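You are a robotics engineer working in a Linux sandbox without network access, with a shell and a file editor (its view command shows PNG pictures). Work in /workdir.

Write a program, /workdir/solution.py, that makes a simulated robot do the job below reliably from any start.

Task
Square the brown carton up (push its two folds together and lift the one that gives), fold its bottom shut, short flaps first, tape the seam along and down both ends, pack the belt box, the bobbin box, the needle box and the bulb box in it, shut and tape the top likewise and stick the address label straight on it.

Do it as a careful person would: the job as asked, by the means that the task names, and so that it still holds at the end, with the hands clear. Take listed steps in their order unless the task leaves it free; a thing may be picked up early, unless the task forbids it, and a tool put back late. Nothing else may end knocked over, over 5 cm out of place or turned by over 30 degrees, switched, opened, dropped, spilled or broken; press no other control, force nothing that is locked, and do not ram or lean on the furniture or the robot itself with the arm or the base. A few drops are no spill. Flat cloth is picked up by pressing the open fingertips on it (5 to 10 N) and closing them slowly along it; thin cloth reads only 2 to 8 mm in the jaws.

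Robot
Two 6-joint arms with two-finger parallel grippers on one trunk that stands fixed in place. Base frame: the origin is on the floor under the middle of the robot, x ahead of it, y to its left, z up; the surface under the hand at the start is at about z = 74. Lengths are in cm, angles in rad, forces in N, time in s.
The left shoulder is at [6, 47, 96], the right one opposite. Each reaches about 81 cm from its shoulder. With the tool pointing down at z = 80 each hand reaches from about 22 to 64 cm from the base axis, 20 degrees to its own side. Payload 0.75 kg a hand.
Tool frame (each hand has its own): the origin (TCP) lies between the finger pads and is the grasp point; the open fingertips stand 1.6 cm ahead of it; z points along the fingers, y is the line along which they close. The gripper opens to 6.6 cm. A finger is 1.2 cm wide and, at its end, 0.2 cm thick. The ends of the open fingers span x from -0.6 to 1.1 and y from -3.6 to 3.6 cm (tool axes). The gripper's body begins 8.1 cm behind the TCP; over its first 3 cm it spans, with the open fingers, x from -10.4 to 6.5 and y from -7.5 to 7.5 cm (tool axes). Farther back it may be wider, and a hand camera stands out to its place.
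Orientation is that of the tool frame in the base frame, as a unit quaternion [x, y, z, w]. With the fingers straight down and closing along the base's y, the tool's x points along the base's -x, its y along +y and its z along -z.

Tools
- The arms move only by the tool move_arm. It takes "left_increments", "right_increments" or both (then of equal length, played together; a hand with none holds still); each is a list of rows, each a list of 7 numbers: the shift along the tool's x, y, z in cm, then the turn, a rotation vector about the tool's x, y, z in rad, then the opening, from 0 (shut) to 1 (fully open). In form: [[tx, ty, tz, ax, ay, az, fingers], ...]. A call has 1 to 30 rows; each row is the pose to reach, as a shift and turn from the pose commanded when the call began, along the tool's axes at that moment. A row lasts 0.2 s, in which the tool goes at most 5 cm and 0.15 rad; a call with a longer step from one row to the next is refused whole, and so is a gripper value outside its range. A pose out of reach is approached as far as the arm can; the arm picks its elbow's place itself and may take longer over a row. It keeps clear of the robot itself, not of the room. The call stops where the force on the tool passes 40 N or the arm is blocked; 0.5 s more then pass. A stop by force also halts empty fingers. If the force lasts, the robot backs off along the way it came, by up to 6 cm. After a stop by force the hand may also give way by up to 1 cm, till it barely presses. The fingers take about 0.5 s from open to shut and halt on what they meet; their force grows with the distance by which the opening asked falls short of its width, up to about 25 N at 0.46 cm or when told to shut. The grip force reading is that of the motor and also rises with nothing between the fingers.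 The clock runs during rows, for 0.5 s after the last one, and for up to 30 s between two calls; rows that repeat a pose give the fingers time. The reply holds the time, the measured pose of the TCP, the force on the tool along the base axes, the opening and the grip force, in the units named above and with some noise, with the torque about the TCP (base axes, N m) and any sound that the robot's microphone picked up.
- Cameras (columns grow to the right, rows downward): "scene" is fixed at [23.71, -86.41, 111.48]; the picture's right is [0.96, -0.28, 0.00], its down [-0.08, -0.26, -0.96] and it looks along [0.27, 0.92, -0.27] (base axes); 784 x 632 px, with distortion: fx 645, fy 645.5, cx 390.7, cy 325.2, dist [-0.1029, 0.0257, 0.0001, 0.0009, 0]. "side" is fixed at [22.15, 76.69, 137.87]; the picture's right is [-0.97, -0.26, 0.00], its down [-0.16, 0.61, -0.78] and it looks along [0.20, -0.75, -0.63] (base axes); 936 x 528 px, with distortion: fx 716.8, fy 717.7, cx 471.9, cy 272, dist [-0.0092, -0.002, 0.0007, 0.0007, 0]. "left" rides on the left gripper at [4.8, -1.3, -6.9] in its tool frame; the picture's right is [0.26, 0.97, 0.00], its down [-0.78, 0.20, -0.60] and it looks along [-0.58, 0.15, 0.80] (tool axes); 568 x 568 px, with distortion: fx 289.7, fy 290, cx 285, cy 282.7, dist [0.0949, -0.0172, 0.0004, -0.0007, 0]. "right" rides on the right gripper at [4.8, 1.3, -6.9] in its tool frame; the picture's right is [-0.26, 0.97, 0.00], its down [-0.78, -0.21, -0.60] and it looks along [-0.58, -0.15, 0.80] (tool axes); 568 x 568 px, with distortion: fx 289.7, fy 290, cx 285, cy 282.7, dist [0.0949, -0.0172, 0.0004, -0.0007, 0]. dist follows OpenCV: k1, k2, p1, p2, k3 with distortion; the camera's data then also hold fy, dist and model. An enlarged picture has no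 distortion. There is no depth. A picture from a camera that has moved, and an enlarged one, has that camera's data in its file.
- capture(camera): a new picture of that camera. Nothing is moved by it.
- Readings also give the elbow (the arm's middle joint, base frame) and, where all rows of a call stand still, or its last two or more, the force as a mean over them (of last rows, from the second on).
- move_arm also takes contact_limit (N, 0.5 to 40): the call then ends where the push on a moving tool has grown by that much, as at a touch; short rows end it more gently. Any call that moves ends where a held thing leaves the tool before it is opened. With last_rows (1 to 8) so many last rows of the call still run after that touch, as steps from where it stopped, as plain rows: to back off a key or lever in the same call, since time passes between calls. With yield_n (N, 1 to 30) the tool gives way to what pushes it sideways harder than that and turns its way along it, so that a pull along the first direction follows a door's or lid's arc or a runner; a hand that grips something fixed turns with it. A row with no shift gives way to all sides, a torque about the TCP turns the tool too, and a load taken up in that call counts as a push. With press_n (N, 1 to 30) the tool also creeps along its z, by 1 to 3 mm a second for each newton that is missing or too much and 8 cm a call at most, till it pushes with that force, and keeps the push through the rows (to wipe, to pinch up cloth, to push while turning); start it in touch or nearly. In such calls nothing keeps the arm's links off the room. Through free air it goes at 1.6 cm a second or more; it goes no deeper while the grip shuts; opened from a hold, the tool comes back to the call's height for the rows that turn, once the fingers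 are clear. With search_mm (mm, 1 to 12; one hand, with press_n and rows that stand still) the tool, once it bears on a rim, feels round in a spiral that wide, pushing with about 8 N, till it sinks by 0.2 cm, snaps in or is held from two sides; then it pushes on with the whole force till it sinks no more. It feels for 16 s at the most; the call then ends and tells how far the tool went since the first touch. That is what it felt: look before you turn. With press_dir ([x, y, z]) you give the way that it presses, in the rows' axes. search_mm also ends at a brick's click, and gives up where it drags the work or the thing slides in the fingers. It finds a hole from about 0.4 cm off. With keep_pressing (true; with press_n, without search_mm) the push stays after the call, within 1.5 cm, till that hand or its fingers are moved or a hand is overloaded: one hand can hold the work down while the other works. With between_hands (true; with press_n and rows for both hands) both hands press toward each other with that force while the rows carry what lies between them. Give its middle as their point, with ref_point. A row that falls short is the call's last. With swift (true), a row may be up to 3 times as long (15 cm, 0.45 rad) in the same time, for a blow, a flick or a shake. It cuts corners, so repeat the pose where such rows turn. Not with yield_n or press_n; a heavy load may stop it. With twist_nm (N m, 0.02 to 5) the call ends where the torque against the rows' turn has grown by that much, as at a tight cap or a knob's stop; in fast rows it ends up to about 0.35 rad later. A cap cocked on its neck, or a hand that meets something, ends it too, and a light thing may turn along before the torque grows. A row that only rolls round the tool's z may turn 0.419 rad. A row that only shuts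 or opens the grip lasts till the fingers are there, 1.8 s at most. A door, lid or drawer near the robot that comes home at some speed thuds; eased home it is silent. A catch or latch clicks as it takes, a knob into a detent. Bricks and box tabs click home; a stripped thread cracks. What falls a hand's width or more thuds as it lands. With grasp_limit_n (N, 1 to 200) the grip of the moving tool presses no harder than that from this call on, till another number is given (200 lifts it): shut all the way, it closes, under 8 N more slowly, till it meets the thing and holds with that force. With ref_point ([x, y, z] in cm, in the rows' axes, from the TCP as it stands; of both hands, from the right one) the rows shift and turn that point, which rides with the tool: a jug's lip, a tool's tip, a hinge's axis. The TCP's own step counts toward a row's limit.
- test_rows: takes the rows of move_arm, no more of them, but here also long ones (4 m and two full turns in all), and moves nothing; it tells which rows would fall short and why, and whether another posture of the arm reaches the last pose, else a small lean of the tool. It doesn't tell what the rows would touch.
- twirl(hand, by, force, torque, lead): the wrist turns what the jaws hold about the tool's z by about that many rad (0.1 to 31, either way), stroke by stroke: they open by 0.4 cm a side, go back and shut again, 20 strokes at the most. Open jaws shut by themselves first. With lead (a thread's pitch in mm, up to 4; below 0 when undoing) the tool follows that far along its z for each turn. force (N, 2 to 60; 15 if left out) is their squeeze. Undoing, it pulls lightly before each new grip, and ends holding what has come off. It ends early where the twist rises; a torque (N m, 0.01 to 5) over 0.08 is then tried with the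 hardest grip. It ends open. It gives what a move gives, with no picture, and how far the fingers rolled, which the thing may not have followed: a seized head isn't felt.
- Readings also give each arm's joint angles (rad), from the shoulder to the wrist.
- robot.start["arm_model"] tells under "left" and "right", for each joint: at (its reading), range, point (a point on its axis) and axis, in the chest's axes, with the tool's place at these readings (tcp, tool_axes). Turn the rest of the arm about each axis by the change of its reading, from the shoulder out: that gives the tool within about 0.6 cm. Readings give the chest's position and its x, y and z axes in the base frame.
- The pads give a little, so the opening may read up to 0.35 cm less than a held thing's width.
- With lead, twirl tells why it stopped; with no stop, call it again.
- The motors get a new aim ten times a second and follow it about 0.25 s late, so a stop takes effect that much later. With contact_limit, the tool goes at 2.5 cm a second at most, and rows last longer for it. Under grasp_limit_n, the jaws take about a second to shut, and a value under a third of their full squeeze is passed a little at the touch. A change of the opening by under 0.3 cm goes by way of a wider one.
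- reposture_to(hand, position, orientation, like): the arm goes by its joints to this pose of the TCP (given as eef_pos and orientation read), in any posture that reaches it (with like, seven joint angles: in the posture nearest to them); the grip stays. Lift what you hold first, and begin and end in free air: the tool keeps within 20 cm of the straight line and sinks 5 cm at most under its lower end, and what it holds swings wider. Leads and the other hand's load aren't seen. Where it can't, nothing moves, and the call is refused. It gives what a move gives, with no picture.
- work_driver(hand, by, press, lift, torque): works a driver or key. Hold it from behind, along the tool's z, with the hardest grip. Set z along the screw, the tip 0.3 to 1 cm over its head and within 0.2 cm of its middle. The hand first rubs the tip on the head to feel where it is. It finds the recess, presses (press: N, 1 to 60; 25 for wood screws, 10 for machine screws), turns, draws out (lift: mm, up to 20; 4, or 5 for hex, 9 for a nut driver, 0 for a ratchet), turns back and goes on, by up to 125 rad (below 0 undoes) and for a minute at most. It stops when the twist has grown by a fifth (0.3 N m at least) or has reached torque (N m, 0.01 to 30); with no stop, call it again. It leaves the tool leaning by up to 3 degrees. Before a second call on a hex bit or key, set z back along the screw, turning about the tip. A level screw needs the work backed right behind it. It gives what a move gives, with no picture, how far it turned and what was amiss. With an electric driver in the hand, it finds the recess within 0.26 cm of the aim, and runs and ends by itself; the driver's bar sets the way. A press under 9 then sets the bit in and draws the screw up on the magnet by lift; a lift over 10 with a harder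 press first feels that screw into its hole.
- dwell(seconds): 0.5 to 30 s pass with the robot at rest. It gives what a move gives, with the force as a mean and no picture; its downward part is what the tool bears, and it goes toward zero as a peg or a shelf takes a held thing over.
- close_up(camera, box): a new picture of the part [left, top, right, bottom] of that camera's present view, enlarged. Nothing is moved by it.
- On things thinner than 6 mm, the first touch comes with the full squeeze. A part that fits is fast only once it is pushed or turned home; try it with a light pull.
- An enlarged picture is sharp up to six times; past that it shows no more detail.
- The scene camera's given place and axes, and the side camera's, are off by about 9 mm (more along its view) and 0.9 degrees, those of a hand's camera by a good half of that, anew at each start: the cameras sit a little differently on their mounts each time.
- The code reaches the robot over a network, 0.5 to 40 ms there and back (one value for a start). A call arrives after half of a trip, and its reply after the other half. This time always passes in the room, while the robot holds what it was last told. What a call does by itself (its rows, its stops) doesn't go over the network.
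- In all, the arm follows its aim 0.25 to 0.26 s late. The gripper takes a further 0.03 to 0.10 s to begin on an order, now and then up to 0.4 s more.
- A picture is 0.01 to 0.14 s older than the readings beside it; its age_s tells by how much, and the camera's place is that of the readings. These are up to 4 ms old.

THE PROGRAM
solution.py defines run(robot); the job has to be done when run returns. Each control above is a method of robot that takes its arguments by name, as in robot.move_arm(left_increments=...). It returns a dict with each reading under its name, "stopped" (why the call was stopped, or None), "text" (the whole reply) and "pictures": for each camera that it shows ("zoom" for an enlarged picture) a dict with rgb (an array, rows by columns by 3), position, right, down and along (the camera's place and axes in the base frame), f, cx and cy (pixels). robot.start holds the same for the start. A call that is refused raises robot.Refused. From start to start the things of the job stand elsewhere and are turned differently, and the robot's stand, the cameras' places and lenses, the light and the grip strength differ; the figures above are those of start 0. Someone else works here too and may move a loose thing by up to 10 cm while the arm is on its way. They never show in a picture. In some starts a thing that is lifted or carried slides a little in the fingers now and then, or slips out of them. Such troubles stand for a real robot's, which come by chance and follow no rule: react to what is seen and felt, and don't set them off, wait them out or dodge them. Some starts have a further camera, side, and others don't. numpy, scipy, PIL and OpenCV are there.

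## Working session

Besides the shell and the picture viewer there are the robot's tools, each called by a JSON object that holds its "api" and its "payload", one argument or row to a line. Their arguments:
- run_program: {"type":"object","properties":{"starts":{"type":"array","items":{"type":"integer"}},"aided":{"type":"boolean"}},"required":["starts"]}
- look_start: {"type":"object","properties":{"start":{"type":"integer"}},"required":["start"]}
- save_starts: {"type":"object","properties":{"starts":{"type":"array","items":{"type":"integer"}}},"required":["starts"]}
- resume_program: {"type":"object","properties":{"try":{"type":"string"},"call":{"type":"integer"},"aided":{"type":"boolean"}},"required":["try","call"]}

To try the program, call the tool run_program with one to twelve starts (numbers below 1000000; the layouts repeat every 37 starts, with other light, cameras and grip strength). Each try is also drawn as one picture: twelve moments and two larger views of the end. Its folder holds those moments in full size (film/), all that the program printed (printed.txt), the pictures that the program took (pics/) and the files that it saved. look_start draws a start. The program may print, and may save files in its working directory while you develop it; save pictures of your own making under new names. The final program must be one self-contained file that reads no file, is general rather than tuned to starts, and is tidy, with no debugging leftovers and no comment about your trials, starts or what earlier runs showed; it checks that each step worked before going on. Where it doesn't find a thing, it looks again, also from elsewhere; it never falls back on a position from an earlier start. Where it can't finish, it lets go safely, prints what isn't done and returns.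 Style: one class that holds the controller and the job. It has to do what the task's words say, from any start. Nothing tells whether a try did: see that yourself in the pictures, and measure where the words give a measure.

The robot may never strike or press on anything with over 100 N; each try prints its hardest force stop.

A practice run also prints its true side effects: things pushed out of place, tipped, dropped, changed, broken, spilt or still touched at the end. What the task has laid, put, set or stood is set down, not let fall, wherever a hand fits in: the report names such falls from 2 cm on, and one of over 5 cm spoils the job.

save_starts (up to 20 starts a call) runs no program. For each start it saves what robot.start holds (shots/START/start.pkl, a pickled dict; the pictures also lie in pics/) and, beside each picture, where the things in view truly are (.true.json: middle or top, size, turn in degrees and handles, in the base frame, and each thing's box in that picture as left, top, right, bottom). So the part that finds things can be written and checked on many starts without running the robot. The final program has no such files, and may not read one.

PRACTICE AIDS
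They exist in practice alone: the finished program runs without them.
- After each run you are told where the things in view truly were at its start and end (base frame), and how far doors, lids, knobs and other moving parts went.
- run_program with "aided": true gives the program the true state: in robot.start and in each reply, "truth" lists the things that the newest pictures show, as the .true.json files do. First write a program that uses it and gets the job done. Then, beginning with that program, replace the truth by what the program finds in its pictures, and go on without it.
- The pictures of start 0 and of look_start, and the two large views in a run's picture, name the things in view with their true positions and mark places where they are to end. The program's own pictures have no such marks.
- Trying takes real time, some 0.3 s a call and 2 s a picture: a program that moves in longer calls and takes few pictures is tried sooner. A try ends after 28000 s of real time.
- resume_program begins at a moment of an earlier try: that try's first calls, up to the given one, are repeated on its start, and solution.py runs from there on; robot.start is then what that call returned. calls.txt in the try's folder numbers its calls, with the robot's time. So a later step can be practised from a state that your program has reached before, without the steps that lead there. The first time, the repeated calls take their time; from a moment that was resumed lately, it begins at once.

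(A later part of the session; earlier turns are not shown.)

View /workdir/tmp/m.png

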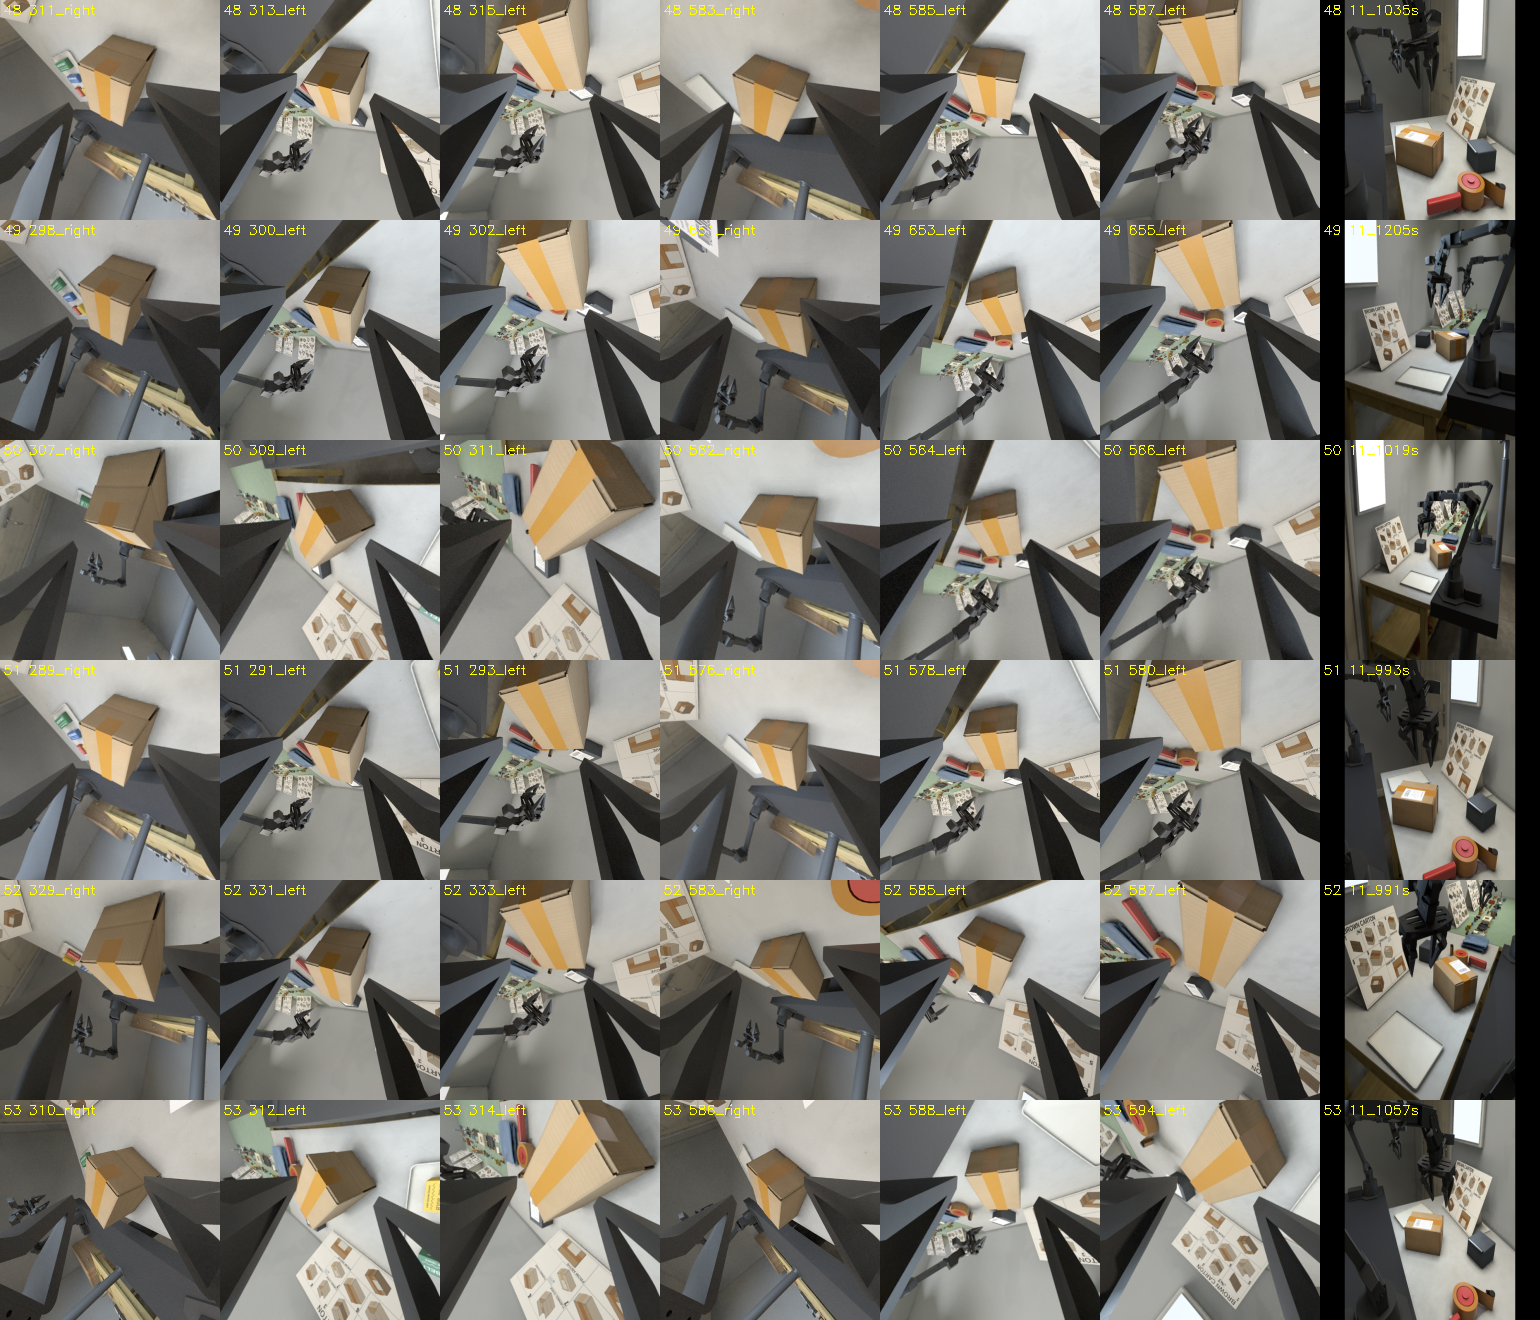

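```bash
cd /workdir && wc lib/job.py lib/see.py lib/core.py && sed -n 1,420p lib/job.py
```

```text
  1132   8228  65720 lib/job.py
   409   2974  23281 lib/see.py
   443   2718  20497 lib/core.py
  1984  13920 109498 total
from see import *
from collections import Counter
from functools import partial

LEDGE, FOLD = -HINGE[LONG] - FLAP, 11.7
UPSIDE_DOWN, UPRIGHT, CLASP = 86.6, 79.3, 82.95
BENT, ROOF, SPREAD = 133, 54, -35
# where each box lies along the carton, and on what height
SLOTS = {"belt box": (-3.0, 74.7), "bobbin box": (3.1, 74.7), "needle box": (0, 77.5), "bulb box": (0, 79.9)}
SHORT_STEPS = (0, 15, 30, 45, 60, 75, 90, 105, 120, 135, 145, 155)
TOP, END = 5.3, 11.35
ROLLER, ROLLER_RADIUS = np.array([13.7, -3.2, 0.1]), 1.2
WALL = END + ROLLER_RADIUS
GUN_SPHERES = np.array([(-13.5, 0, 0, 2), (-10, 0, 0, 2), (3.4, 2.65, 0, 6), (13.7, -3.2, 1.5, 1.7), (13.7, -3.2, -1.5, 1.7), (10.5, -1.2, 0, 3)])
GUN_GRIP = tip([-6.2, 0, -2.3], axes(-Z + X * 0.05, -Y))
GUN_WIDTH, GUN_SAG, GUN_NOSE = 2.3, 49, np.array([15, -3.2, -2.9])
GUN_HELD = inv(tip([-5.7, 0, -1.7], axes(-Z * np.cos(rad(GUN_SAG)) + X * np.sin(rad(GUN_SAG)), -Y)))
# the gun rolled and swung a little, so that neither its weight nor a push on the roller buckles it in the jaws
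BRACED = turn_about(turn_about(np.eye(4), np.array([-5.5, 0, -1.35]), Y * rad(2)), ROLLER, -X * rad(13))
BITE, LABEL_SPOT = 1.6, frame((0, 3.3), 180, TOP)
TAPE_WAY = [(-15, 2.5, -10), (-15, -5, -20), (-12.5, 0.5, -20), (-10, 1.2, 0), (0, 1.2, 14), (11.8, 1.2, 45), (13.7, -0.4, 57), (12.5, -6, 57),
            (14.5, -6.5, 30), (18, -5, 22), (19, 1, 15)]


def nearby(centre, *steps):
    """Places on a grid round a centre, the nearest first; an angle of 3 degrees counts like 1 cm."""
    moves = np.stack(np.meshgrid(*steps), -1).reshape(-1, 3)
    return [frame(p[:2], p[2]) for p in centre + moves[np.argsort(np.linalg.norm(moves / [1, 1, 3], axis=1), kind="stable")]]


def at_fold(h, skew, tilt, roll=1, gap=0.0, drop=0.5):
    """The fingers' flank against the lying carton's left or right fold."""
    s, f = OWN[h], rad(skew)
    point = np.array([0, s * (FOLD + gap), TABLE + 0.2]) + (h == RIGHT) * np.array([0, -15 * np.cos(f), 15 * np.sin(f) - drop])
    return tip(point, axes(-Z - Y * s * np.tan(rad(tilt)), X * s * roll))


def lower_tip(T):
    return np.array([0, -3.4 * np.sign(T[2, 1]), TIP])


def under_fold(skew, tilt, along, roll, gap=0.0):
    """The lower one of the open fingers under the lying carton's right fold."""
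    f = rad(skew)
    return tip([along, -10.8 - 15 * np.cos(f) - gap, TABLE + 15 * np.sin(f)], axes(-Z + Y * np.tan(rad(tilt)), Y * roll), -3.4 * roll)


def on_ledge(pitch, turn, roll, back=0.0, height=BOARD):
    """The lower one of the open fingers at the strip of the lower layer that sticks out at the flat carton's near edge."""
    R = rot(-Z * rad(turn)) @ axes(X * np.cos(rad(pitch)) - Z * np.sin(rad(pitch)), Z * roll)
    return tip([LEDGE - back - 0.6 * np.sin(rad(turn)), -1.5, TABLE + height], R, -3.4 * roll)


def on_upper_flap(skew, across, azimuth, roll, pitch, depth):
    """The jaws on the near flap of the lying sleeve's upper wall, in the sleeve's frame."""
    return tip([across, 7.5 * np.sin(rad(skew)) + BOARD / 2, LEDGE + depth], axes([np.tan(rad(azimuth)), -np.tan(rad(pitch)), 1], Y * roll))


def flap(kind, sign, angle):
    """The frame in the middle of an upper flap's hinge: x along it, y out of the outer face, z toward the free edge."""
    n, f = np.eye(3)[kind] * sign, rad(angle)
    return pose(n * HALF[kind] + Z * HINGE[kind], axes(Z * np.cos(f) - n * np.sin(f), n * np.cos(f) + Z * np.sin(f)))


def on_short_flap(h, angle, slant, gap=0.3):
    s = OWN[h]
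    inward = np.interp(angle, [0, 90, 150], [20, 25, 0] if h == LEFT else [5, 8, 0])
    slant, across = np.interp(angle, [0, 150], [10, slant]), np.interp(angle, [90, 150], [0, (slant - 4) / 6])
    point = apply(flap(SHORT, s, angle), [0, gap, np.interp(angle, [0, 90, 135], [6.3, 5, 4])])
    return tip(point + Y * s * across, axes(-Z - X * s * np.tan(rad(inward)) + Y * s * np.tan(rad(slant)), -X * s))


def on_long_flap(h, K, angle, gap=0.3):
    point = apply(K @ flap(LONG, -OWN[h], angle), [0, gap, np.interp(angle, [0, 90], [6.3, 5])])
    return tip(point, lean(-90, np.interp(angle, [0, 90], [30, 38])) if h == LEFT else lean(90, 40))


def beside_seam(K, height=0.0, along=3):
    return K @ tip([along, -6.3, TOP + height], lean(104, 38))


def astride(K, height, pitch, turn):
    """The open left fingers on both sides of the seam, pointing along it to its far end."""
    return K @ tip([4.5, 0, TOP + height], lean(180 + turn, pitch))


def on_wall(h, T, turned, slant, gap=0.0):
    """The fingertips at the middle of a long wall while the carton turns over; the left ones turn with it."""
    point = np.array([0, -OWN[h] * (8.2 + gap), 0])
    if h == LEFT:
        pitch = rad(36) * np.cos(rad(turned))
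        return T @ tip(point, rot(Y * rad(slant)) @ axes(Y * np.cos(pitch) - Z * np.sin(pitch), X))
    facing = np.degrees(np.arctan2(-T[1, 1], -T[0, 1]))
    return tip(apply(T, point), lean(90 + (facing - 90) * (0.25 + slant / 60), 35))


def gun_at(along, height, angle):
    """The gun in the carton's frame, its roller at a point over the seam; the angle leans its handle forward."""
    x, y = rot(Y * rad(angle)) @ -Z, rot(Y * rad(angle)) @ -X
    R = np.c_[x, y, np.cross(x, y)]
    return pose([along, 0, TOP + height] - R @ ROLLER, R)


def label_at(along, height, pitch):
    """The label with its pinched point at a place, that end sloping down toward the free one."""
    return pose([along, 0, height], rot(Y * rad(pitch))) @ pose(X * (LABEL[0] / 2 - BITE))


def hanging_label(sag):
    """The pinched third of the label and the rest, which hangs from it."""
    length, width = LABEL
    return {"label end": block([-length / 3, 0, 0], [length / 3, width, 0.02]),
            **placed(pose(-X * length / 6, rot(Y * rad(sag))), {"label": block([length / 3, 0, 0], [length * 2 / 3, width, 0.02])})}


def gun_spheres(held):
    return np.c_[apply(held, GUN_SPHERES[:, :3]), GUN_SPHERES[:, 3]]


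class Job(Eyes):
    def __init__(self, robot):
        super().__init__(robot)
        self.done, self.level, self.feet, self.upper = 0, UPSIDE_DOWN, 0, (0, 0)
        self.gun_home, self.gun_out, self.bound_for, self.way_back = None, False, None, {}

    # ---- the order of the work

    def steps(self):
        """What there is to do, how it is done, and how many steps to go back where it fails."""
        def shut(side):
            return [(f"move the carton to shut its {side}", self.to_work, 0), (f"fold the short {side} flaps", self.fold_short_flaps, 1),
                    (f"fold the long {side} flaps", self.fold_long_flaps, 1), (f"make room to tape the {side}", self.to_taping, 0),
                    ("take the tape gun", self.take_gun, 0), (f"hold the {side} shut", self.hold_flaps, 1), (f"tape the {side}", self.tape, 3),
                    ("put the tape gun back", self.return_gun, 0), (f"check the {side}'s tape", self.check_tape, 5)]

        def pack(name):
            return [(f"pack the {name}", partial(self.pack_box, name), 0), (f"see the {name} in the carton", partial(self.check_box, name), 1)]

        return [("find the things", self.survey, 0), ("ease the carton's creases", self.loosen, 0), ("push its folds together", self.squeeze, 1),
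                ("stand it up", self.stand_up, 0), ("square it", self.square_up, 0), *shut("bottom"),
                ("turn the carton over", self.turn_over, 0), ("spread its flaps", self.spread_flaps, 0),
                *[step for name in BOXES for step in pack(name)], *shut("top"),
                ("take the address label", self.take_label, 0), ("lay it on the carton", self.lay_label, 1), ("press it on", self.press_label, 0)]

    def work(self):
        steps, failures = self.steps(), Counter()
        while self.done < len(steps):
            what, step, back = steps[self.done]
            try:
                step()
                self.done += 1
                self.save(what)
            except (Stuck, ValueError, self.robot.Refused) as trouble:
                print(f"Could not {what}: {trouble}.")
                self.trouble(what)
                failures[self.done] += 1
                self.let_go()
                if failures[self.done] > 3:
                    print("Not done:", "; ".join(what for what, _, _ in steps[self.done:]) + ".")
                    return
                self.done -= back
        print("The carton is packed, taped and labelled.")

    def let_go(self):
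        """Puts down what the hands hold and takes them out of the way."""
        actions = [self.set_back, *[partial(self.withdraw, h) for h in (RIGHT, LEFT)], self.return_gun, *[partial(self.park, h) for h in HANDS]]
        for action in actions:
            with suppress(Stuck, self.robot.Refused):
                action()

    def set_back(self):
        """Takes a held thing back along the way by which it was lifted, and lets go of it there."""
        ways, self.way_back = self.way_back, {}
        if ways and all(self.grips(h, self.held_width) for h in ways):
            h = next(iter(ways))
            i = int(np.argmin([span(self.at(h), T, 5, 0.5) for T in ways[h]]))
            if len(ways) == 1:
                self.travel(h, ways[h][i], margin=1, ignore=self.held_name)
            self.move(**{h: way[i::-1] for h, way in ways.items()}, speed=5, hold=1)

    def withdraw(self, h):
        """Backs a hand out of whatever it touches; unless it has the tape gun, it opens a little first."""
        if not (h == RIGHT and self.has_gun()):
            self.move(grip={h: min(self.gap(h) / FULL_GAP + 0.15, 1)}, hold=2)
            self.load[h] = NO_LOAD
        T = self.goal(h)
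        ways = [[T, shift(T, Z * up - T[:3, 2] * back), shift(T, Z * (up + rise) - T[:3, 2] * back)]
                for rise in (11, 7, 3) for up, back in ((1, 4), (3, 1), (1, 1))]
        self.move(**{h: self.best(ways, lambda way: self.rate(h, way[1:], ("carton",)), enough=0.5)[0]}, speed=5)

    def grips(self, h, width):
        return max(width - 0.6, width / 4) < self.gap(h) < max(width + 0.4, 1.7)

    def lift(self, name, width, **ways):
        """Checks that the shut jaws hold a thing that wide, and notes the way by which it can be set back."""
        self.say("gaps", [self.gap(h) for h in ways])
        if not all(self.grips(h, width) for h in ways):
            raise Stuck(f"the jaws missed the {name}")
        self.way_back, self.held_name, self.held_width = ways, name, width

    def release(self, **openings):
        self.move(grip=openings, hold=2)
        self.way_back = {}
        for h in openings:
            self.load[h] = NO_LOAD

    # ---- choosing places and ways

    def room_for(self, solids):
        """How far the carton, given as blocks, stays from the other things and from toppling over the table's edge."""
        others = [solid for name, solid in self.solids.items() if not name.startswith(("carton", "table"))]
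        points = np.concatenate([apply(T, np.array(grid((-1, -0.5, 0, 0.5, 1), (0,), (-1, 1)))[:, :3] * half) for T, half in solids.values()])
        return min(block_distances(points, others).min(), block_distances(corners(dict(enumerate(others))), solids.values()).min(),
                   points[:, 0].mean() - self.edge - 4.5)

    def around(self, T, solids):
        """The known solids with the carton elsewhere."""
        return {**{name: solid for name, solid in self.solids.items() if not name.startswith("carton")}, **placed(T, solids)}

    def pick_way(self, h, T, ways, enough=1.5, **options):
        """The roomiest of some ways that are given in the frame T, and its room."""
        return self.best(ways, lambda way: self.rate(h, T @ np.array(way), **options), enough=enough)

    def line_up(self, T, choose, find, openings):
        """Brings hands to the start of their ways at a thing and looks again, till the thing is where it was expected."""
        def approach():
            for h, way in ways.items():
                if self.opening[h] != openings[h] or span(self.goal(h), T @ way[0], 2, 0.12) > 1:
                    self.travel(h, T @ way[0], opening=openings[h], margin=1.5)
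            self.settle(*ways)

        for attempt in range(4):
            ways = {h: way for h in openings for way, room in [choose(h, T)] if room > -1.5}
            if len(ways) < len(openings):
                raise Stuck("the hands have no room to work")
            approach()
            expected, T = T, find()
            if span(expected, T, 1.5, 0.1) < 1:
                approach()
                return T, ways
        raise Stuck("a thing does not stay in its place")

    def glances(self, *hands):
        return [self.look("scene")] + [self.look(h) for h in hands if self.gap(h) > 3.5]

    # ---- squaring up

    def find_lying(self, skew=None, hands=HANDS, leeway=(12, 12, 20, 8, 0.01)):
        guess = np.r_[self.places["carton"][:3], self.places["carton"][3] if skew is None else skew, 0]
        x = self.find("carton", RIGHT, lying_carton, "brown", guess, leeway, self.glances(*hands))
        self.note("carton", frame(x[:2], x[2]), lying_carton(*x[3:]))
        return frame(x[:2], x[2])

    def expect_carton(self, T, *shape):
        self.places["carton"] = np.r_[T[:2, 3], heading(T), shape]

    def fold_way(self, h, L):
        """Down to the table beside a fold."""
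        ways = [[shift(at_fold(h, FLAT, tilt, roll, 1), Z * z) for z in (4, 0)]
                for roll in (-OWN[h], OWN[h]) for tilt in ((17, 10) if h == LEFT else (25, 21, 17, 13))]
        return self.pick_way(h, L, ways, 1.1, ignore=("arm", "carton", "table"), opening=0.7)

    def drag_way(self, h, L, goal):
        """Down onto the flat carton near a fold, and along with it to a goal."""
        steps = [(inv(L) @ blend(L, goal, share), z) for share, z in ((0, 4), (0, 0.6), (0.1, 0.6), (0.5, 0.6), (1, 0.6))]
        ways = [[T @ shift(at_fold(h, FLAT, tilt, roll, -4), [along, 0, z]) for T, z in steps]
                for tilt in (8, 16, 24) for along in (0, -5) for roll in (-OWN[h], OWN[h])]
        return self.pick_way(h, L, ways, ignore=("arm", "carton", "table"), opening=0.7)

    def ledge_way(self, L):
        ways = [[on_ledge(pitch, turn, roll, *at) for at in ((2, 3.5), (2, 0), (-0.5, BOARD))]
                for turn in (0, 20, 40) for pitch in (38, 44) for roll in (1, -1)]
        return self.pick_way(LEFT, L, ways, 0.9, ignore=("arm", "carton"), touch=("table",), opening=1)

    def hook_way(self, L):
        ways = [[shift(under_fold(0, tilt, along, roll, 1.4), Z * z) for z in (4, 0)]
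                + [under_fold(skew, tilt + skew, along, roll) for skew in (0, 7, 14, 20)]
                for tilt in (32, 27, 22) for along in (0, -3, 3) for roll in (1, -1)]
        return self.pick_way(RIGHT, L, ways, 0.6, ignore=("arm", "carton", "table"), opening=1)

    def push(self, h, T, force, point=(0, 0, TIP)):
        return self.loaded(h, T, np.asarray(force, float), point)

    def between_folds(self, h, L, way, force, skew=FLAT, extra=-3 * Z):
        """The pose at which a hand, that came by this way, presses on its fold of the lying carton."""
        R = way[0][:3, :3]
        roll = np.sign(R[0, 1]) * OWN[h]
        tilt = np.interp(skew, [25, 70], [np.degrees(np.arccos(-R[2, 2])), 26 if h == RIGHT or roll < 0 else 38])
        T = L @ at_fold(h, skew, tilt, roll, 0, np.interp(skew, [20, 70], [0.5, 1.7]))
        return self.push(h, shift(T, Z * np.interp(skew, [50, 62], [0, 1.2 * (h == LEFT)])), -OWN[h] * force * L[:3, 1] + extra)

    def tips_apart(self):
        return np.linalg.norm(self.tip_at(LEFT) - self.tip_at(RIGHT))

    def make_room(self):
        """Presses on the flat carton and slides it to where the hands have room to open it."""
        shapes = [lying_carton(skew) for skew in (FLAT, 16, 30)]
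        ratings = (*[lambda L, shape=shape: self.room_for(placed(L, shape)) - 0.3 for shape in shapes],
                   *[lambda L, h=h: self.fold_way(h, L)[1] - 0.2 for h in HANDS], lambda L: self.ledge_way(L)[1], lambda L: self.hook_way(L)[1] + 0.3)
        x = self.places["carton"]
        L = frame(x[:2], x[2])
        goal, room = self.best(nearby(x[:3], np.arange(-4, 11), np.arange(-7, 6), np.arange(-20, 17, 4)), *ratings, enough=0.9)
        self.say("place", x[:3], goal[:2, 3], heading(goal), room)
        for attempt in range(4):
            if self.best([L], *ratings)[1] > room - 0.6:
                break
            L, ways = self.line_up(L, lambda h, L: self.drag_way(h, L, goal), self.find_lying, {LEFT: 0.7, RIGHT: 0.7})
            ways = {h: L @ np.array(self.drag_way(h, L, goal)[0]) for h in HANDS}
            self.move(**{h: [way[0], self.push(h, way[1], -5 * Z)] for h, way in ways.items()}, speed=5, hold=1)
            self.mark("pressed")
            pulls = {h: np.clip((way[-1] - way[1])[:3, 3], -1.5, 1.5) for h, way in ways.items()}
            self.move(**{h: [self.push(h, T, pulls[h] - 5 * Z) for T in way[2:]] for h, way in ways.items()}, speed=4, hold=1)
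            self.mark("slid")
            self.move(**{h: [shift(self.at(h), Z * z) for z in (0.5, 4)] for h in HANDS})
            self.expect_carton(goal, FLAT)
            L = self.find_lying()
            self.say("dragged to", self.places["carton"])
        return L

    def touch_table(self, h, above, table, point=(0, 0, TIP)):
        """Sets a fingertip down on the table, and tells by how much that is higher than at the given pose."""
        self.move(**{h: [above, self.push(h, table, -4 * Z, point)]}, speed=4, hold=1)
        return apply(self.at(h), point)[2] - apply(table, point)[2]

    def skim(self, h, level, direction, *distances):
        """Leads a fingertip along just over the table; one that leans would jam if it slid on it."""
        self.move(**{h: level}, speed=3)
        self.creep(h, *(shift(level, direction * d) for d in distances))

    def pin_ledge(self, L, way):
        """Slides the left fingertip onto the ledge and presses it down; tells whether it is there."""
        above, table = L @ np.array(way[:2])
        blade, ahead = lower_tip(table), L[:3, 0]
        floor = TABLE + self.touch_table(LEFT, above, table, blade)
        self.skim(LEFT, shift(table, Z * (floor - TABLE + 0.65)), ahead, 0.6, 1.2, 1.8, 3.0)
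        self.mark("edge")
        self.move(left=self.push(LEFT, shift(self.at(LEFT), -Z * 0.3), ahead * 1.5 - Z * 11, blade), speed=3, hold=1)
        self.mark("pin")
        self.say("floor", floor, "pin", apply(self.at(LEFT), blade)[2] - floor)
        return apply(self.at(LEFT), blade)[2] - floor < 0.6

    def loosen(self):
        """Eases the creases: a left fingertip holds the lower layer down while the right fold is lifted."""
        for attempt in range(4):
            L, ways = self.line_up(self.make_room(), lambda h, L: self.ledge_way(L) if h == LEFT else self.hook_way(L),
                                   self.find_lying, {LEFT: 1.0, RIGHT: 1.0})
            hook, pinned = L @ np.array(ways[RIGHT]), self.pin_ledge(L, ways[LEFT])
            if pinned:
                rise = Z * (self.touch_table(RIGHT, *hook[:2], lower_tip(hook[1])) + 0.3)
                self.skim(RIGHT, shift(hook[1], rise), L[:3, 1], 0.4, 0.9, 1.4)
                self.mark("hooked")
                arc = zip([shift(hook[2], rise), *hook[3:]], (-0.5, 1, 1, 1))
                self.move(right=[self.push(RIGHT, T, L[:3, 1] * 5 + Z * up, lower_tip(T)) for T, up in arc], speed=4, hold=1)
                self.mark("lift")
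                self.call("dwell", seconds=10)
                self.move(right=[*hook[-2:0:-1], hook[0]], speed=6)
            self.move(left=[shift(self.at(LEFT), Z * 0.4), shift(self.at(LEFT), Z * 0.6 - L[:3, 0] * 1.5), L @ ways[LEFT][0]], speed=4)
            self.find_lying(FLAT + 1)
            if pinned:
                return
        raise Stuck("the carton's creases could not be eased")

    def squeeze(self):
        """Pushes the two folds together and lifts the right one."""
        def go(*steps):
            self.move(**{h: [self.between_folds(h, L, ways[h], force, skew, Z * np.interp(skew, [FLAT, 12, 45, 54], lifts))
                             for skew, force in steps] for h, lifts in ((LEFT, (-7, -7, -4, 0)), (RIGHT, (-1, 2, 2, 0)))}, speed=4, hold=1)

        def insist(condition, trouble):
            self.say("tips apart", self.tips_apart())
            if not condition:
                self.move(**{h: [shift(self.at(h), L[:3, 1] * OWN[h] * 0.5 + Z * z) for z in (0.3, 4)] for h in HANDS}, speed=5)
                self.find_lying(leeway=(8, 8, 20, 12, 0.01))
                raise Stuck(trouble)

        x = self.places["carton"]
        L, ways = self.line_up(frame(x[:2], x[2]), self.fold_way, self.find_lying, {LEFT: 0.7, RIGHT: 0.7})
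        rises = {h: self.touch_table(h, *L @ np.array(ways[h])) for h in HANDS}
        self.mark("on table")
        insist(max(rises.values()) < 0.9, "the fingers do not get down beside the folds")
        slack = apply(inv(L), self.tip_at(LEFT))[1] - FOLD
        self.skim(RIGHT, shift(L @ ways[RIGHT][1], Z * (rises[RIGHT] + 0.3)), L[:3, 1], *np.linspace(0.4, 1.2 + slack, 3))
        self.mark("skimmed")
        L = L @ pose([0, slack, rises[LEFT] / 2])
        for force in (4, 12):
            go((FLAT, force))
            insist(self.tips_apart() > 37, "the fingers slip over the folds")
        self.mark("clamp")
        go((12, 12), (22, 12), (32, 11), (45, 8))
        self.mark("45")
        insist(33 < self.tips_apart() < 36.3, "the carton did not open")
        go((54, 6), (62, 4), (70, 3), (82, 2))
        self.mark("80")
        self.call("dwell", seconds=20)
        self.move(right=[self.between_folds(RIGHT, L, ways[RIGHT], 0, skew, 0) for skew in (70, 55, 40)])
        self.move(left=[shift(self.at(LEFT), L[:3, 1] * 0.8 + Z * z) for z in (1, 5)], right=shift(self.goal(RIGHT), Z * 1.5 - L[:3, 1] * 3.5))
        self.find_lying(40, leeway=(6, 6, 15, 15, 0.01))
        self.mark("rest")
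        if self.places["carton"][3] < 24:
            raise Stuck("the carton fell flat again")

    # ---- the standing carton

    def carton(self):
        return frame(self.places["carton"][:2], self.places["carton"][2], self.level)

    def expect_flaps(self, short, long):
        self.upper = short, long
        self.note("carton", self.carton(), standing_carton(90, self.upper, self.feet))

    def find_standing(self, K=None, skew=90, doubt=2, hands=HANDS):
        """Looks for the standing carton near a pose; doubt is how many degrees its skew may be off, and much doubt calls for a wider view."""
        def shape(skew, *upper):
            return placed(pose(Z * self.level), standing_carton(skew, upper, self.feet))

        K = self.carton() if K is None else K
        if doubt > 5:
            self.note("carton", shift(K, -Z * self.level), shape(skew, *self.upper))
        views = [self.look_from(h, K[:3, 3], 36) for h in HANDS] + [self.look("scene")] if doubt > 5 else self.glances(*hands)
        x = self.find("carton", RIGHT, shape, "brown", np.r_[K[:2, 3], heading(K), skew, np.resize(self.upper, 4)],
```

```bash
cd /workdir && sed -n 420,790p lib/job.py
```

```text
        x = self.find("carton", RIGHT, shape, "brown", np.r_[K[:2, 3], heading(K), skew, np.resize(self.upper, 4)],
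                      (12, 12, 20, doubt, 8, 8, 8, 8), views)
        self.note("carton", frame(x[:2], x[2]), shape(*x[3:]))
        self.say("standing", x)
        return self.carton()

    def tipping_grips(self, h, L, skew):
        """The roomiest ways to pinch the lying carton's upper flap, as numbers for on_upper_flap."""
        solids = self.around(L, lying_carton(skew))
        grips = [(skew, u, -OWN[h] * azimuth, roll, pitch)
                 for azimuth in (15, 25, 35, 45, 55, 65) for pitch in (8, 16, 24) for u in (0, -3, 3) for roll in (OWN[h], -OWN[h])]
        ways = [[L @ lying(skew) @ on_upper_flap(*grip, depth) for depth in (-1.5, 2.7)] for grip in grips]
        rooms = [min(self.rate(h, way, touch=("carton",), opening=0.6, solids=solids), 1.2) for way in ways]
        return [grips[i] for i in np.argsort(np.negative(rooms), kind="stable")[:24] if rooms[i] > -0.9]

    def tipping_way(self, h, L, K, skew, grips):
        """A hand pinches the lying carton's upper flap and tips the carton up into the pose K."""
        parts, way = carton_parts(skew=skew), []
        for s, lift in zip((0, 0.17, 0.33, 0.5, 0.67, 0.83, 1, 1), (0, 1, 2.5, 3.5, 3.5, 2.8, 1.8, -0.3)):
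            T = blend(L @ lying(skew), K @ pose(np.zeros(3), rot(X * np.pi)), s)
            way.append(inv(L) @ shift(T, Z * (TABLE + lift - corners(placed(T, parts))[..., 2].min())))
        ways = ([shift(way[0] @ on_upper_flap(*grip, pitch, -1.5), Z * z) for z in (5, 0)]
                + [T @ on_upper_flap(*grip, pitch - k * (pitch > 8), 2.7) for k, T in enumerate(way)]
                + [way[-1] @ on_upper_flap(*grip, pitch - 7, -1.8)] for *grip, pitch in grips)
        return self.pick_way(h, L, ways, 1.0, ignore=("arm", "carton"), opening=0.6)

    def stand_up(self):
        """Tips the opened carton onto its top flaps."""
        if self.bound_for is not None:
            with suppress(Stuck):
                return self.find_standing(self.bound_for, self.places["carton"][3] + 5, 10)
            self.find_lying(leeway=(12, 12, 30, 10, 0.01))
        x = self.places["carton"]
        L, skew = frame(x[:2], x[2]), x[3]
        grips = {h: self.tipping_grips(h, L, skew) for h in HANDS}
        places = nearby([39, (L @ lying(skew))[1, 3], 90], np.arange(-2, 5, 2), np.arange(-4, 9, 3), np.arange(-20, 21, 10))
        K, h = self.best([(shift(K, Z * UPSIDE_DOWN), h) for K in places for h in HANDS],
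                         lambda o: self.room_for(placed(o[0], standing_carton(skew))) - 0.5,
                         lambda o: min(self.bend_way(h, o[0], skew)[1] for h in HANDS),
                         lambda o: self.tipping_way(o[1], L, o[0], skew, grips[o[1]])[1], enough=0.9)[0]
        self.say("stand at", K[:2, 3], heading(K), h)
        self.park(HANDS[h == LEFT])
        L, ways = self.line_up(L, lambda h, L: self.tipping_way(h, L, K, skew, grips[h]), self.find_lying, {h: 0.6})
        way = list(L @ np.array(ways[h]))
        self.move(**{h: way[:2]}, speed=5)
        self.creep(h, blend(way[1], way[2], 0.25), way[2])
        self.move(grip={h: 0}, hold=2, grasp_limit_n=200)
        self.mark("pinch")
        self.lift("carton", BOARD, **{h: way[2:-1]})
        self.bound_for = K
        self.move(**{h: way[3:-1]}, turn=0.5)
        self.mark("stood")
        self.release(**{h: 0.6})
        self.move(**{h: way[-1]})
        self.find_standing(K, skew=skew + 5, doubt=10)

    def bend_grips(self, h, K, skew, slant, roll, lift=0):
        """A pinch on a long flap, near the corner that is sharp at first."""
        s, f = OWN[h], rad(skew)
        return K @ tip([s * (6.3 + 7.5 * np.cos(f)), s * (7.5 * np.sin(f) + BOARD / 2), -LEDGE - 3.2 + lift],
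                       axes(-Z - X * s * np.tan(rad(slant)), Y * roll))

    def bend_way(self, h, K, skew, goal=None):
        """From above the flap down to it, and on till the carton is bent far past square at the goal."""
        goal = K if goal is None else goal
        path = [(K, skew, 4.5), (K, skew, 0)] + [(blend(K, goal, s), skew + (BENT - skew) * s, 0) for s in (0.2, 0.4, 0.6, 0.8, 1) if goal is not K]
        ways = [[inv(K) @ self.bend_grips(h, T, f, slant, roll, lift) for T, f, lift in path]
                for slant in (25, 33, 40) for roll in (-OWN[h], OWN[h])]
        return self.pick_way(h, K, ways, ignore=("arm", "carton"), opening=0.5)

    def square_up(self):
        """Pinches both long flaps and pushes the folds on, far past square, so that the carton springs back to square."""
        for attempt in range(4):
            K, skew = self.carton(), self.places["carton"][3]
            if skew > 85:
                return
            places = nearby([38, -3, 70], np.arange(-3, 7, 3), np.arange(-18, 13, 3), np.arange(-20, 41, 10))
            shapes = {share: standing_carton(skew + (BENT - skew) * share) for share in (0.5, 1)}
            goal = self.best([shift(T, Z * self.level) for T in places],
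                             lambda T: min(self.room_for(placed(blend(K, T, share), shape)) for share, shape in shapes.items()) - 0.5,
                             *[lambda T, h=h: self.slide_way(h, T, T)[1] for h in HANDS],
                             *[lambda T, h=h: self.bend_way(h, K, skew, T)[1] for h in HANDS], enough=1.2)[0]
            self.say("bend at", goal[:2, 3], heading(goal))
            K, ways = self.line_up(K, lambda h, K: self.bend_way(h, K, skew, goal), lambda: self.find_standing(skew=skew, doubt=4),
                                   {LEFT: 0.55, RIGHT: 0.55})
            ways = {h: list(K @ np.array(way)) for h, way in ways.items()}
            self.move(**{h: ways[h][:2] for h in HANDS}, speed=6)
            self.move(grip={LEFT: 0, RIGHT: 0}, hold=2, grasp_limit_n=200)
            self.mark("pinched")
            self.lift("carton", BOARD, **{h: ways[h][1:] for h in HANDS})
            tips = {h: [apply(T, [0, 0, TIP]) for T in ways[h][1:]] for h in HANDS}
            toward = [unit(a - b) for a, b in zip(tips[LEFT], tips[RIGHT])]
            pushes = {h: [self.push(h, T, -OWN[h] * u * force) for T, u, force in zip(ways[h][1:], toward, (0, 2, 3.5, 5, 7, 10))] for h in HANDS}
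            self.move(**{h: pushes[h][1:] for h in HANDS}, speed=5, hold=2)
            self.mark("bent")
            self.say("tips apart", self.tips_apart(), np.linalg.norm(tips[LEFT][-1] - tips[RIGHT][-1]))
            self.call("dwell", seconds=20)
            grips = {h: inv(self.bend_grips(h, goal, BENT, 0, 1)) @ ways[h][-1] for h in HANDS}
            back = {h: [self.bend_grips(h, goal, f, 0, 1) @ grips[h] for f in (120, 105, 90)] for h in HANDS}
            self.move(**back, speed=6, hold=1)
            self.release(left=0.55, right=0.55)
            self.move(**{h: shift(back[h][-1], Z * 5) for h in HANDS})
            self.find_standing(goal, skew=88, doubt=8)
            self.mark("square")
        raise Stuck("the carton does not stay square")

    def slide_way(self, h, K, goal, lifted=True):
        """A pinch on a short flap, from above it to where the carton is set down."""
        s, steps = OWN[h], [(0, 4.5), (0, 0), *[(share, 0.8 * lifted) for share in np.linspace(0, 1, 5)], (1, -0.2), (1, 4.5)]
        grips = [tip([s * HALF[SHORT], 0, HINGE[SHORT] + 4.5], axes(-Z + Y * s * np.tan(rad(slant)), X * roll))
                 for slant in (10, 22, 35, 0, -12) for roll in (-s, s)]
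        ways = [[inv(K) @ shift(blend(K, goal, share), Z * z) @ grip for share, z in steps] for grip in grips]
        return self.pick_way(h, K, ways, ignore=("arm", "carton"), opening=0.55)

    def slide(self, goal):
        """Takes the open carton by its short flaps and carries it just over the table; where only one hand reaches, that drags it."""
        for attempt in range(7):
            K = self.carton()
            if span(K, goal, 1.3, 0.08) < 1:
                return
            hands = [h for h in HANDS if self.slide_way(h, K, K)[1] > -1] or HANDS
            shares = (1, 0.7, 0.5, 0.3) if len(hands) == 2 else (0.4, 0.2)
            stop = self.best([blend(K, goal, share) for share in shares], *[lambda T, h=h: self.slide_way(h, K, T)[1] for h in hands], enough=0.6)[0]
            K, ways = self.line_up(K, lambda h, K: self.slide_way(h, K, stop, len(hands) - 1), self.find_standing, dict.fromkeys(hands, 0.55))
            ways = {h: list(K @ np.array(way)) for h, way in ways.items()}
            self.move(**{h: ways[h][:2] for h in hands}, speed=6)
            self.move(grip=dict.fromkeys(hands, 0), hold=2, grasp_limit_n=200)
            self.lift("carton", BOARD, **{h: ways[h][1:-1] for h in hands})
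            self.move(**{h: ways[h][2:-1] for h in hands}, speed=7, turn=0.45, hold=1)
            self.mark("carried")
            self.release(**dict.fromkeys(hands, 0.55))
            self.move(**{h: ways[h][-1] for h in hands})
            self.find_standing(stop)
        raise Stuck("the carton does not get to its place")

    # ---- shutting and taping

    def short_way(self, h, K):
        ways = [[shift(on_short_flap(h, 0, slant, 1.8), Z * z) for z in (2.8, 0)] + [on_short_flap(h, a, slant) for a in SHORT_STEPS]
                for slant in (9, 13, 17)]
        return self.pick_way(h, K, ways, ignore=("arm", "carton"), opening=0)

    def long_way(self, h, K):
        start = self.upper[LONG]
        way = [on_long_flap(h, K, start, gap) for gap in (4, 2)] + [on_long_flap(h, K, a) for a in np.linspace(start, 90, 8)]
        return self.pick_way(h, K, [list(inv(K) @ np.array(way))], ignore=("arm", "carton"), opening=0)

    def tape_room(self, K, turns=(0,)):
        """The hands' room for taping, with the carton turned by each of some angles."""
        ways = [[K @ frame((0, 0), turn) @ gun_at(*at) @ inv(GUN_HELD) for at in TAPE_WAY] for turn in turns]
        return min(*[self.rate(RIGHT, way, ("arm", "carton", "gun"), opening=0.3, load=gun_spheres(GUN_HELD)) for way in ways],
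                   self.rate(LEFT, [beside_seam(K, 3), beside_seam(K)], ("arm", "carton"), opening=0))

    def work_place(self):
        """Where the hands can shut and tape the carton; the empty one turns a little while its flaps are folded."""
        K, parts, closed = self.carton(), standing_carton(90, self.upper, self.feet), standing_carton(90, (90, 90), 90)
        places = nearby([37.5, -11, 147], np.arange(-4.5, 8, 1.5), np.arange(-4.5, 17, 1.5), np.arange(-15, 22, 3))
        return self.best([shift(T, Z * self.level) for T in places], lambda T: self.tape_room(T, (-2, 0) if self.feet else (-7, 2)),
                         lambda T: self.label_grip(T, self.around(T, closed))[1] + 0.3 if self.feet else np.inf,
                         *[lambda T, h=h, way=way: way(h, T)[1] for h in HANDS for way in (self.short_way, self.long_way)],
                         lambda T: self.hold_way(LEFT, T)[1], lambda T: min(self.room_for(placed(blend(K, T, s), parts)) for s in (0.5, 1)),
                         *[lambda T, h=h: self.slide_way(h, T, T)[1] for h in HANDS], enough=1.3)[0]

    def to_work(self):
        self.slide(self.work_place())

    def fold(self, K, kind, ways, angles, force):
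        """Both hands shut their fingers and follow their ways, pushing two flaps through these angles."""
        self.move(**{h: K @ ways[h][0] for h in HANDS}, grip={LEFT: 0, RIGHT: 0}, hold=1)
        forces = np.interp(angles, [angles[0], 40 + angles[0] / 2, angles[-1]], [0, 2, force])
        pushes = {h: [self.push(h, K @ T, -(K @ flap(kind, OWN[h] * (1 - 2 * kind), angle))[:3, 1] * force)
                      for T, angle, force in zip(ways[h][2:], angles, forces)] for h in HANDS}
        self.move(**{h: [K @ ways[h][1]] + pushes[h] for h in HANDS}, speed=6, hold=1)
        short = max(self.tip_at(h)[2] - apply(K @ ways[h][-1], Z * TIP)[2] for h in HANDS)
        self.say("fold short by", short)
        return short < 1.6

    def fold_short_flaps(self):
        """Presses both short flaps deep into the carton and holds them there, so that they spring back to level."""
        K, ways = self.line_up(self.carton(), self.short_way, self.find_standing, {LEFT: 0.7, RIGHT: 0.7})
        if not self.fold(K, SHORT, ways, SHORT_STEPS, 3.5):
            raise Stuck("they do not go down")
        self.mark("short 155")
        self.call("dwell", seconds=20)
        self.move(**{h: [shift(K @ ways[h][i], Z * z) for i, z in ((-2, 0), (-3, 0.3), (-5, 0.8), (-7, 1), (-8, 6))] for h in HANDS})
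        self.expect_flaps(90, self.upper[LONG])
        self.mark("short free")

    def fold_long_flaps(self):
        """Shuts both long flaps and holds them, so that they spring back to a low roof only."""
        K, ways = self.line_up(self.carton(), self.long_way, self.find_standing, {LEFT: 0.7, RIGHT: 0.7})
        if not self.fold(K, LONG, ways, np.linspace(self.upper[LONG], 90, 8), 7):
            raise Stuck("they do not go down")
        self.mark("long 90")
        self.call("dwell", seconds=20)
        self.move(**{h: [on_long_flap(h, K, a, gap) for a, gap in ((90, 0.3), (70, 0.5), (50, 1), (45, 3))] for h in HANDS})
        self.expect_flaps(90, ROOF)
        self.mark("long free")

    def to_taping(self):
        """Moves the carton if it has turned so far under the fingers that the gun has no room."""
        self.move(grip={LEFT: 0.7, RIGHT: 0.7}, hold=1)
        K = self.find_standing()
        if self.tape_room(K) < -1:
            goal = self.work_place()
            if span(K, goal, 2, 0.1) > 1 and self.best([goal], *self.clasp_ratings(lambda T: self.carrying_way(K, T)))[1] > -1:
                self.carry(goal)

    def gun_way(self, h, G):
        """From above the handle down to it; the hand is turned a little where its wrist would be at its stop."""
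        ways = [[shift(GUN_GRIP, Z * z) @ pose(np.zeros(3), rot(Z * rad(turn))) for z in (9, 0, 21)] for turn in (0, 2, -2, 4, -4, 6, -6, 8, -8)]
        return self.best(ways, lambda way: self.rate(h, G @ np.array(way), ("arm", "gun", "table"), opening=0.8), enough=0.2)

    def take_gun(self):
        """Lifts the gun by its handle; it swings down in the jaws till the handle's end rests against the palm."""
        x = self.places["tape gun"]
        G = self.line_up(frame(x[:2], x[2], GUN_HEIGHT), self.gun_way,
                         lambda: self.find_gun([self.look(RIGHT)], self.places["tape gun"], (12, 12, 30)), {RIGHT: 0.8})[0]
        P = G @ self.gun_way(RIGHT, G)[0][1]
        if self.gun_home is None or span(G, self.gun_home, 3.5, 0.25) > 1:
            self.gun_home = G
        self.move(right=[shift(P, Z * 6), shift(P, Z * 2.5)])
        self.creep(RIGHT, shift(P, Z * 1.2), P)
        self.move(grip={RIGHT: 0}, hold=3, grasp_limit_n=200)
        self.mark("gun grip")
        self.lift("tape gun", GUN_WIDTH, right=[P])
        self.way_back, self.gun_out, self.held, self.held_width = {}, True, GUN_HELD, min(self.gap(RIGHT), 2.2)
        self.forget("gun")
        self.move(right=shift(P, Z * 21), speed=6, hold=4)
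        self.load[RIGHT] = gun_spheres(self.held)
        self.mark("gun up")
        if not self.has_gun():
            raise Stuck("it slipped from the jaws")

    def has_gun(self):
        return self.gun_out and self.gap(RIGHT) > GUN_WIDTH - 0.8

    def hold_way(self, h, K):
        ways = [[astride(np.eye(4), height, pitch, turn) for height in (7, 0)] for turn in (0, -8, 8) for pitch in (52, 58)]
        return self.pick_way(h, K, ways, ignore=("arm", "carton"), opening=1)

    def hold_flaps(self):
        """Presses both long flaps down with the open left fingers."""
        K, ways = self.line_up(self.carton(), self.hold_way, self.find_standing, {LEFT: 1.0})
        above, down = K @ np.array(ways[LEFT])
        self.move(left=[above] + [self.push(LEFT, blend(above, down, s), -force * Z) for s, force in ((0.55, 1), (1, 10), (1, 16))], speed=5, hold=2)
        self.note("carton", K, standing_carton(90, (90, 90), self.feet))
        self.mark("held")
        self.say("held at", self.tip_at(LEFT)[2] - self.level - TOP)
        if self.tip_at(LEFT)[2] > self.level + TOP + 1.6:
            raise Stuck("the flaps do not go down")

    def sight_gun(self):
        """Measures with the left camera how the gun sits in the right jaws."""
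        view = self.look(LEFT)
        view["pose"] = inv(self.at(RIGHT)) @ view["pose"]

        def held(x):
            return pose(x[:3], rot(rad(x[3:]))) @ GUN_HELD

        x = fit_outline([view, dict(view, colour="red", part=1)], lambda x: placed(held(x), GUN_BODY), np.zeros(6),
                        [0.6, 0.1, 0.6, 2, 8, 2], "red or orange", reaches=(40, 24, 14, 8, 5, 4))[0]
        self.held = held(x)
        self.load[RIGHT] = gun_spheres(self.held)
        self.say("gun", x)

    def roll(self, K, *steps, sway=np.eye(4), speed=4):
        """Leads the roller through steps of place, height, the gun's angle, and the push along the seam and down; tells how far off it ends."""
        way = []
        for along, height, angle, ahead, down in (np.r_[step, 0, 0][:5] for step in steps):
            G = K @ gun_at(along, height, angle) @ sway
            T = self.within_reach(RIGHT, G @ inv(self.held), apply(G, ROLLER))
            way.append(self.push(RIGHT, T, K[:3, 0] * ahead - Z * down, apply(self.held, ROLLER)))
        self.move(right=way, speed=speed, turn=0.4)
        miss = apply(self.at(RIGHT) @ self.held, ROLLER) - apply(G, ROLLER)
        if np.linalg.norm(miss) > 5 or not -0.2 < self.gap(RIGHT) - self.held_width < 0.6:
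            raise Stuck("the gun has shifted in the jaws")
        return miss

    def poise(self, K, *steps, sway=np.eye(4)):
        """Brings the roller through the air to where a stretch of tape begins."""
        self.roll(K, *steps, sway=sway, speed=7)
        self.settle(RIGHT)
        self.mark("approach")

    def lay(self, K, rips, stroke, way_back, sway=np.eye(4)):
        """Rolls a stretch of tape on; till the roll is heard to unwind so often (at first, and later), it goes over it again to one side."""
        T = K
        for side, more in ((0, 1), (-0.6, 1.15), (0.6, 1.15), (-1.3, 1.15)):
            if side:
                self.say("few rips", self.heard, stroke[0])
                self.roll(T, way_back[0], sway=sway)
                T = K @ pose(Y * side)
                self.poise(T, *way_back[1:], sway=sway)
            self.heard = []
            self.roll(T, *[(*step[:3], *np.multiply(step[3:], more)) for step in stroke], sway=sway)
            self.mark("stroke")
            if self.heard.count("rip") >= rips[side != 0]:
                break
        return T

    def wall_angle(self, K, height):
        """The angle that points the gun as squarely at the near end as the hand has room for; the jaws are then twisted least."""
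        ways = {angle: [K @ gun_at(WALL - depth, height, angle) @ BRACED @ inv(self.held) for depth in (0, 2)] for angle in range(78, 55, -2)}
        return self.best(ways, lambda angle: self.rate(RIGHT, ways[angle], ("arm", "carton")), enough=0.7)[0]

    def tape(self):
        """Rolls the tape up the far end, along the seam and down the near end, and cuts it; a hard push would buckle the gun in the jaws."""
        K = self.carton()
        G = K @ gun_at(-15, 2.5, -10)
        self.travel(RIGHT, self.within_reach(RIGHT, G @ inv(self.held), apply(G, ROLLER)), pace=0.6, margin=1)
        self.sight_gun()
        self.tape_far_end(K @ pose(-Y * 0.2))
        self.tape_seam(K @ pose(-Y * 0.2))
        self.tape_near_end(K @ pose(-Y * 1.1))
        self.cut(K @ pose(-Y * 0.6))
        self.move(left=shift(self.goal(LEFT), Z * 7))

    def tape_far_end(self, K):
        start = [(-15.5, 0, -15), (-15, -5, -18)]
        stroke = [(-WALL, height, -18, force) for height, force in ((-5, 2), (-5, 6.5), (-0.7, 6.5), (0.5, 4))]
        self.poise(K, *start)
        self.lay(K, (1, 1), stroke, [(-WALL, 0.5, -18), *start])
        if "rip" not in self.heard:
            raise Stuck("the tape does not take on the far end")
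        self.roll(K, (-WALL, 1, -18), (-WALL - 0.3, ROLLER_RADIUS + 1.5, -10))

    def tape_seam(self, K):
        """Feels for the top with the roller and tapes its first part; the left hand then steps aside for the rest."""
        def stretch(T, rips, force, *steps):
            return self.lay(T, (rips, rips), [(along, top, angle, 0, force) for along, angle in steps],
                            [(along, top + 1.8, angle) for along, angle in steps[::-1]])

        top = ROLLER_RADIUS
        self.poise(K, (-9.8, top + 1.5, 0))
        felt = shift(K, Z * np.clip(self.roll(K, (-9.8, top, 0, 0, 5))[2], -1, 0.7))
        self.say("top felt at", felt[2, 3] - K[2, 3])
        felt = stretch(felt, 2, 6.8, (-9.8, 0), (-2.5, 6))
        self.move(left=shift(self.goal(LEFT), Z * 7))
        self.travel(LEFT, beside_seam(K, 3), opening=0, margin=1)
        self.move(left=self.push(LEFT, beside_seam(K), -12 * Z), speed=5)
        felt = stretch(felt, 3, 6.3, (-2.5, 6), (2, 12), (10.3, 15))
        self.expect_flaps(90, 90)
        self.roll(felt, (11.8, top, 36, 0, 5.5), (WALL, top + 0.3, 48))

    def tape_near_end(self, K):
        down = [(height, self.wall_angle(K, height)) for height in (-0.6, -2.3, -4, -5.6)]
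        self.say("angles", down)
        self.poise(K, (WALL + 1.5, ROLLER_RADIUS + 0.7, 55), (WALL + 1.5, *down[0]), sway=BRACED)
        self.lay(K, (2, 1), [(WALL, *down[0], -3.5), *[(WALL, *step, -4.4) for step in down[1:]]], [(WALL + 1.5, *down[i]) for i in (-1, 0)], BRACED)

    def cut(self, K):
        """Tips the gun back and draws it away from the near end till the tape is heard to snap."""
        self.heard = []
        self.roll(K, (WALL, -5.6, 62), (WALL, -6, 50), (WALL + 2, -6.5, 30), (18, -5, 22), speed=6)
        for at in ((19, 1, 15), (19, 5, 10), (22, 5, 10)):
            if "snap" not in self.heard:
                self.roll(K, at, speed=6)
        self.mark("cut")

    def lowering_way(self, G):
        """The way that sets the gun's head down and lowers the handle, which swings back in the jaws, till the gun lies at G."""
        R, pad = (G @ GUN_GRIP)[:3, :3], np.array([0, 0, 1.0])
        sag = np.arcsin(-(R @ self.held[:3, 0])[2])
        grips = [apply(turn_about(G, apply(G, GUN_NOSE), G[:3, 1] * a) @ inv(self.held), pad) for a in np.linspace(sag, 0, 6)]
        arc = [pose(np.maximum(p - R @ pad, [-99, -99, TABLE + TIP + 0.6]), R) for p in grips]
        return [shift(arc[0], Z * 4), *arc, shift(arc[-1], Z * 10)]

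    def return_gun(self):
        """Puts the gun back as near to its place as the arm can."""
        if not self.has_gun():
```

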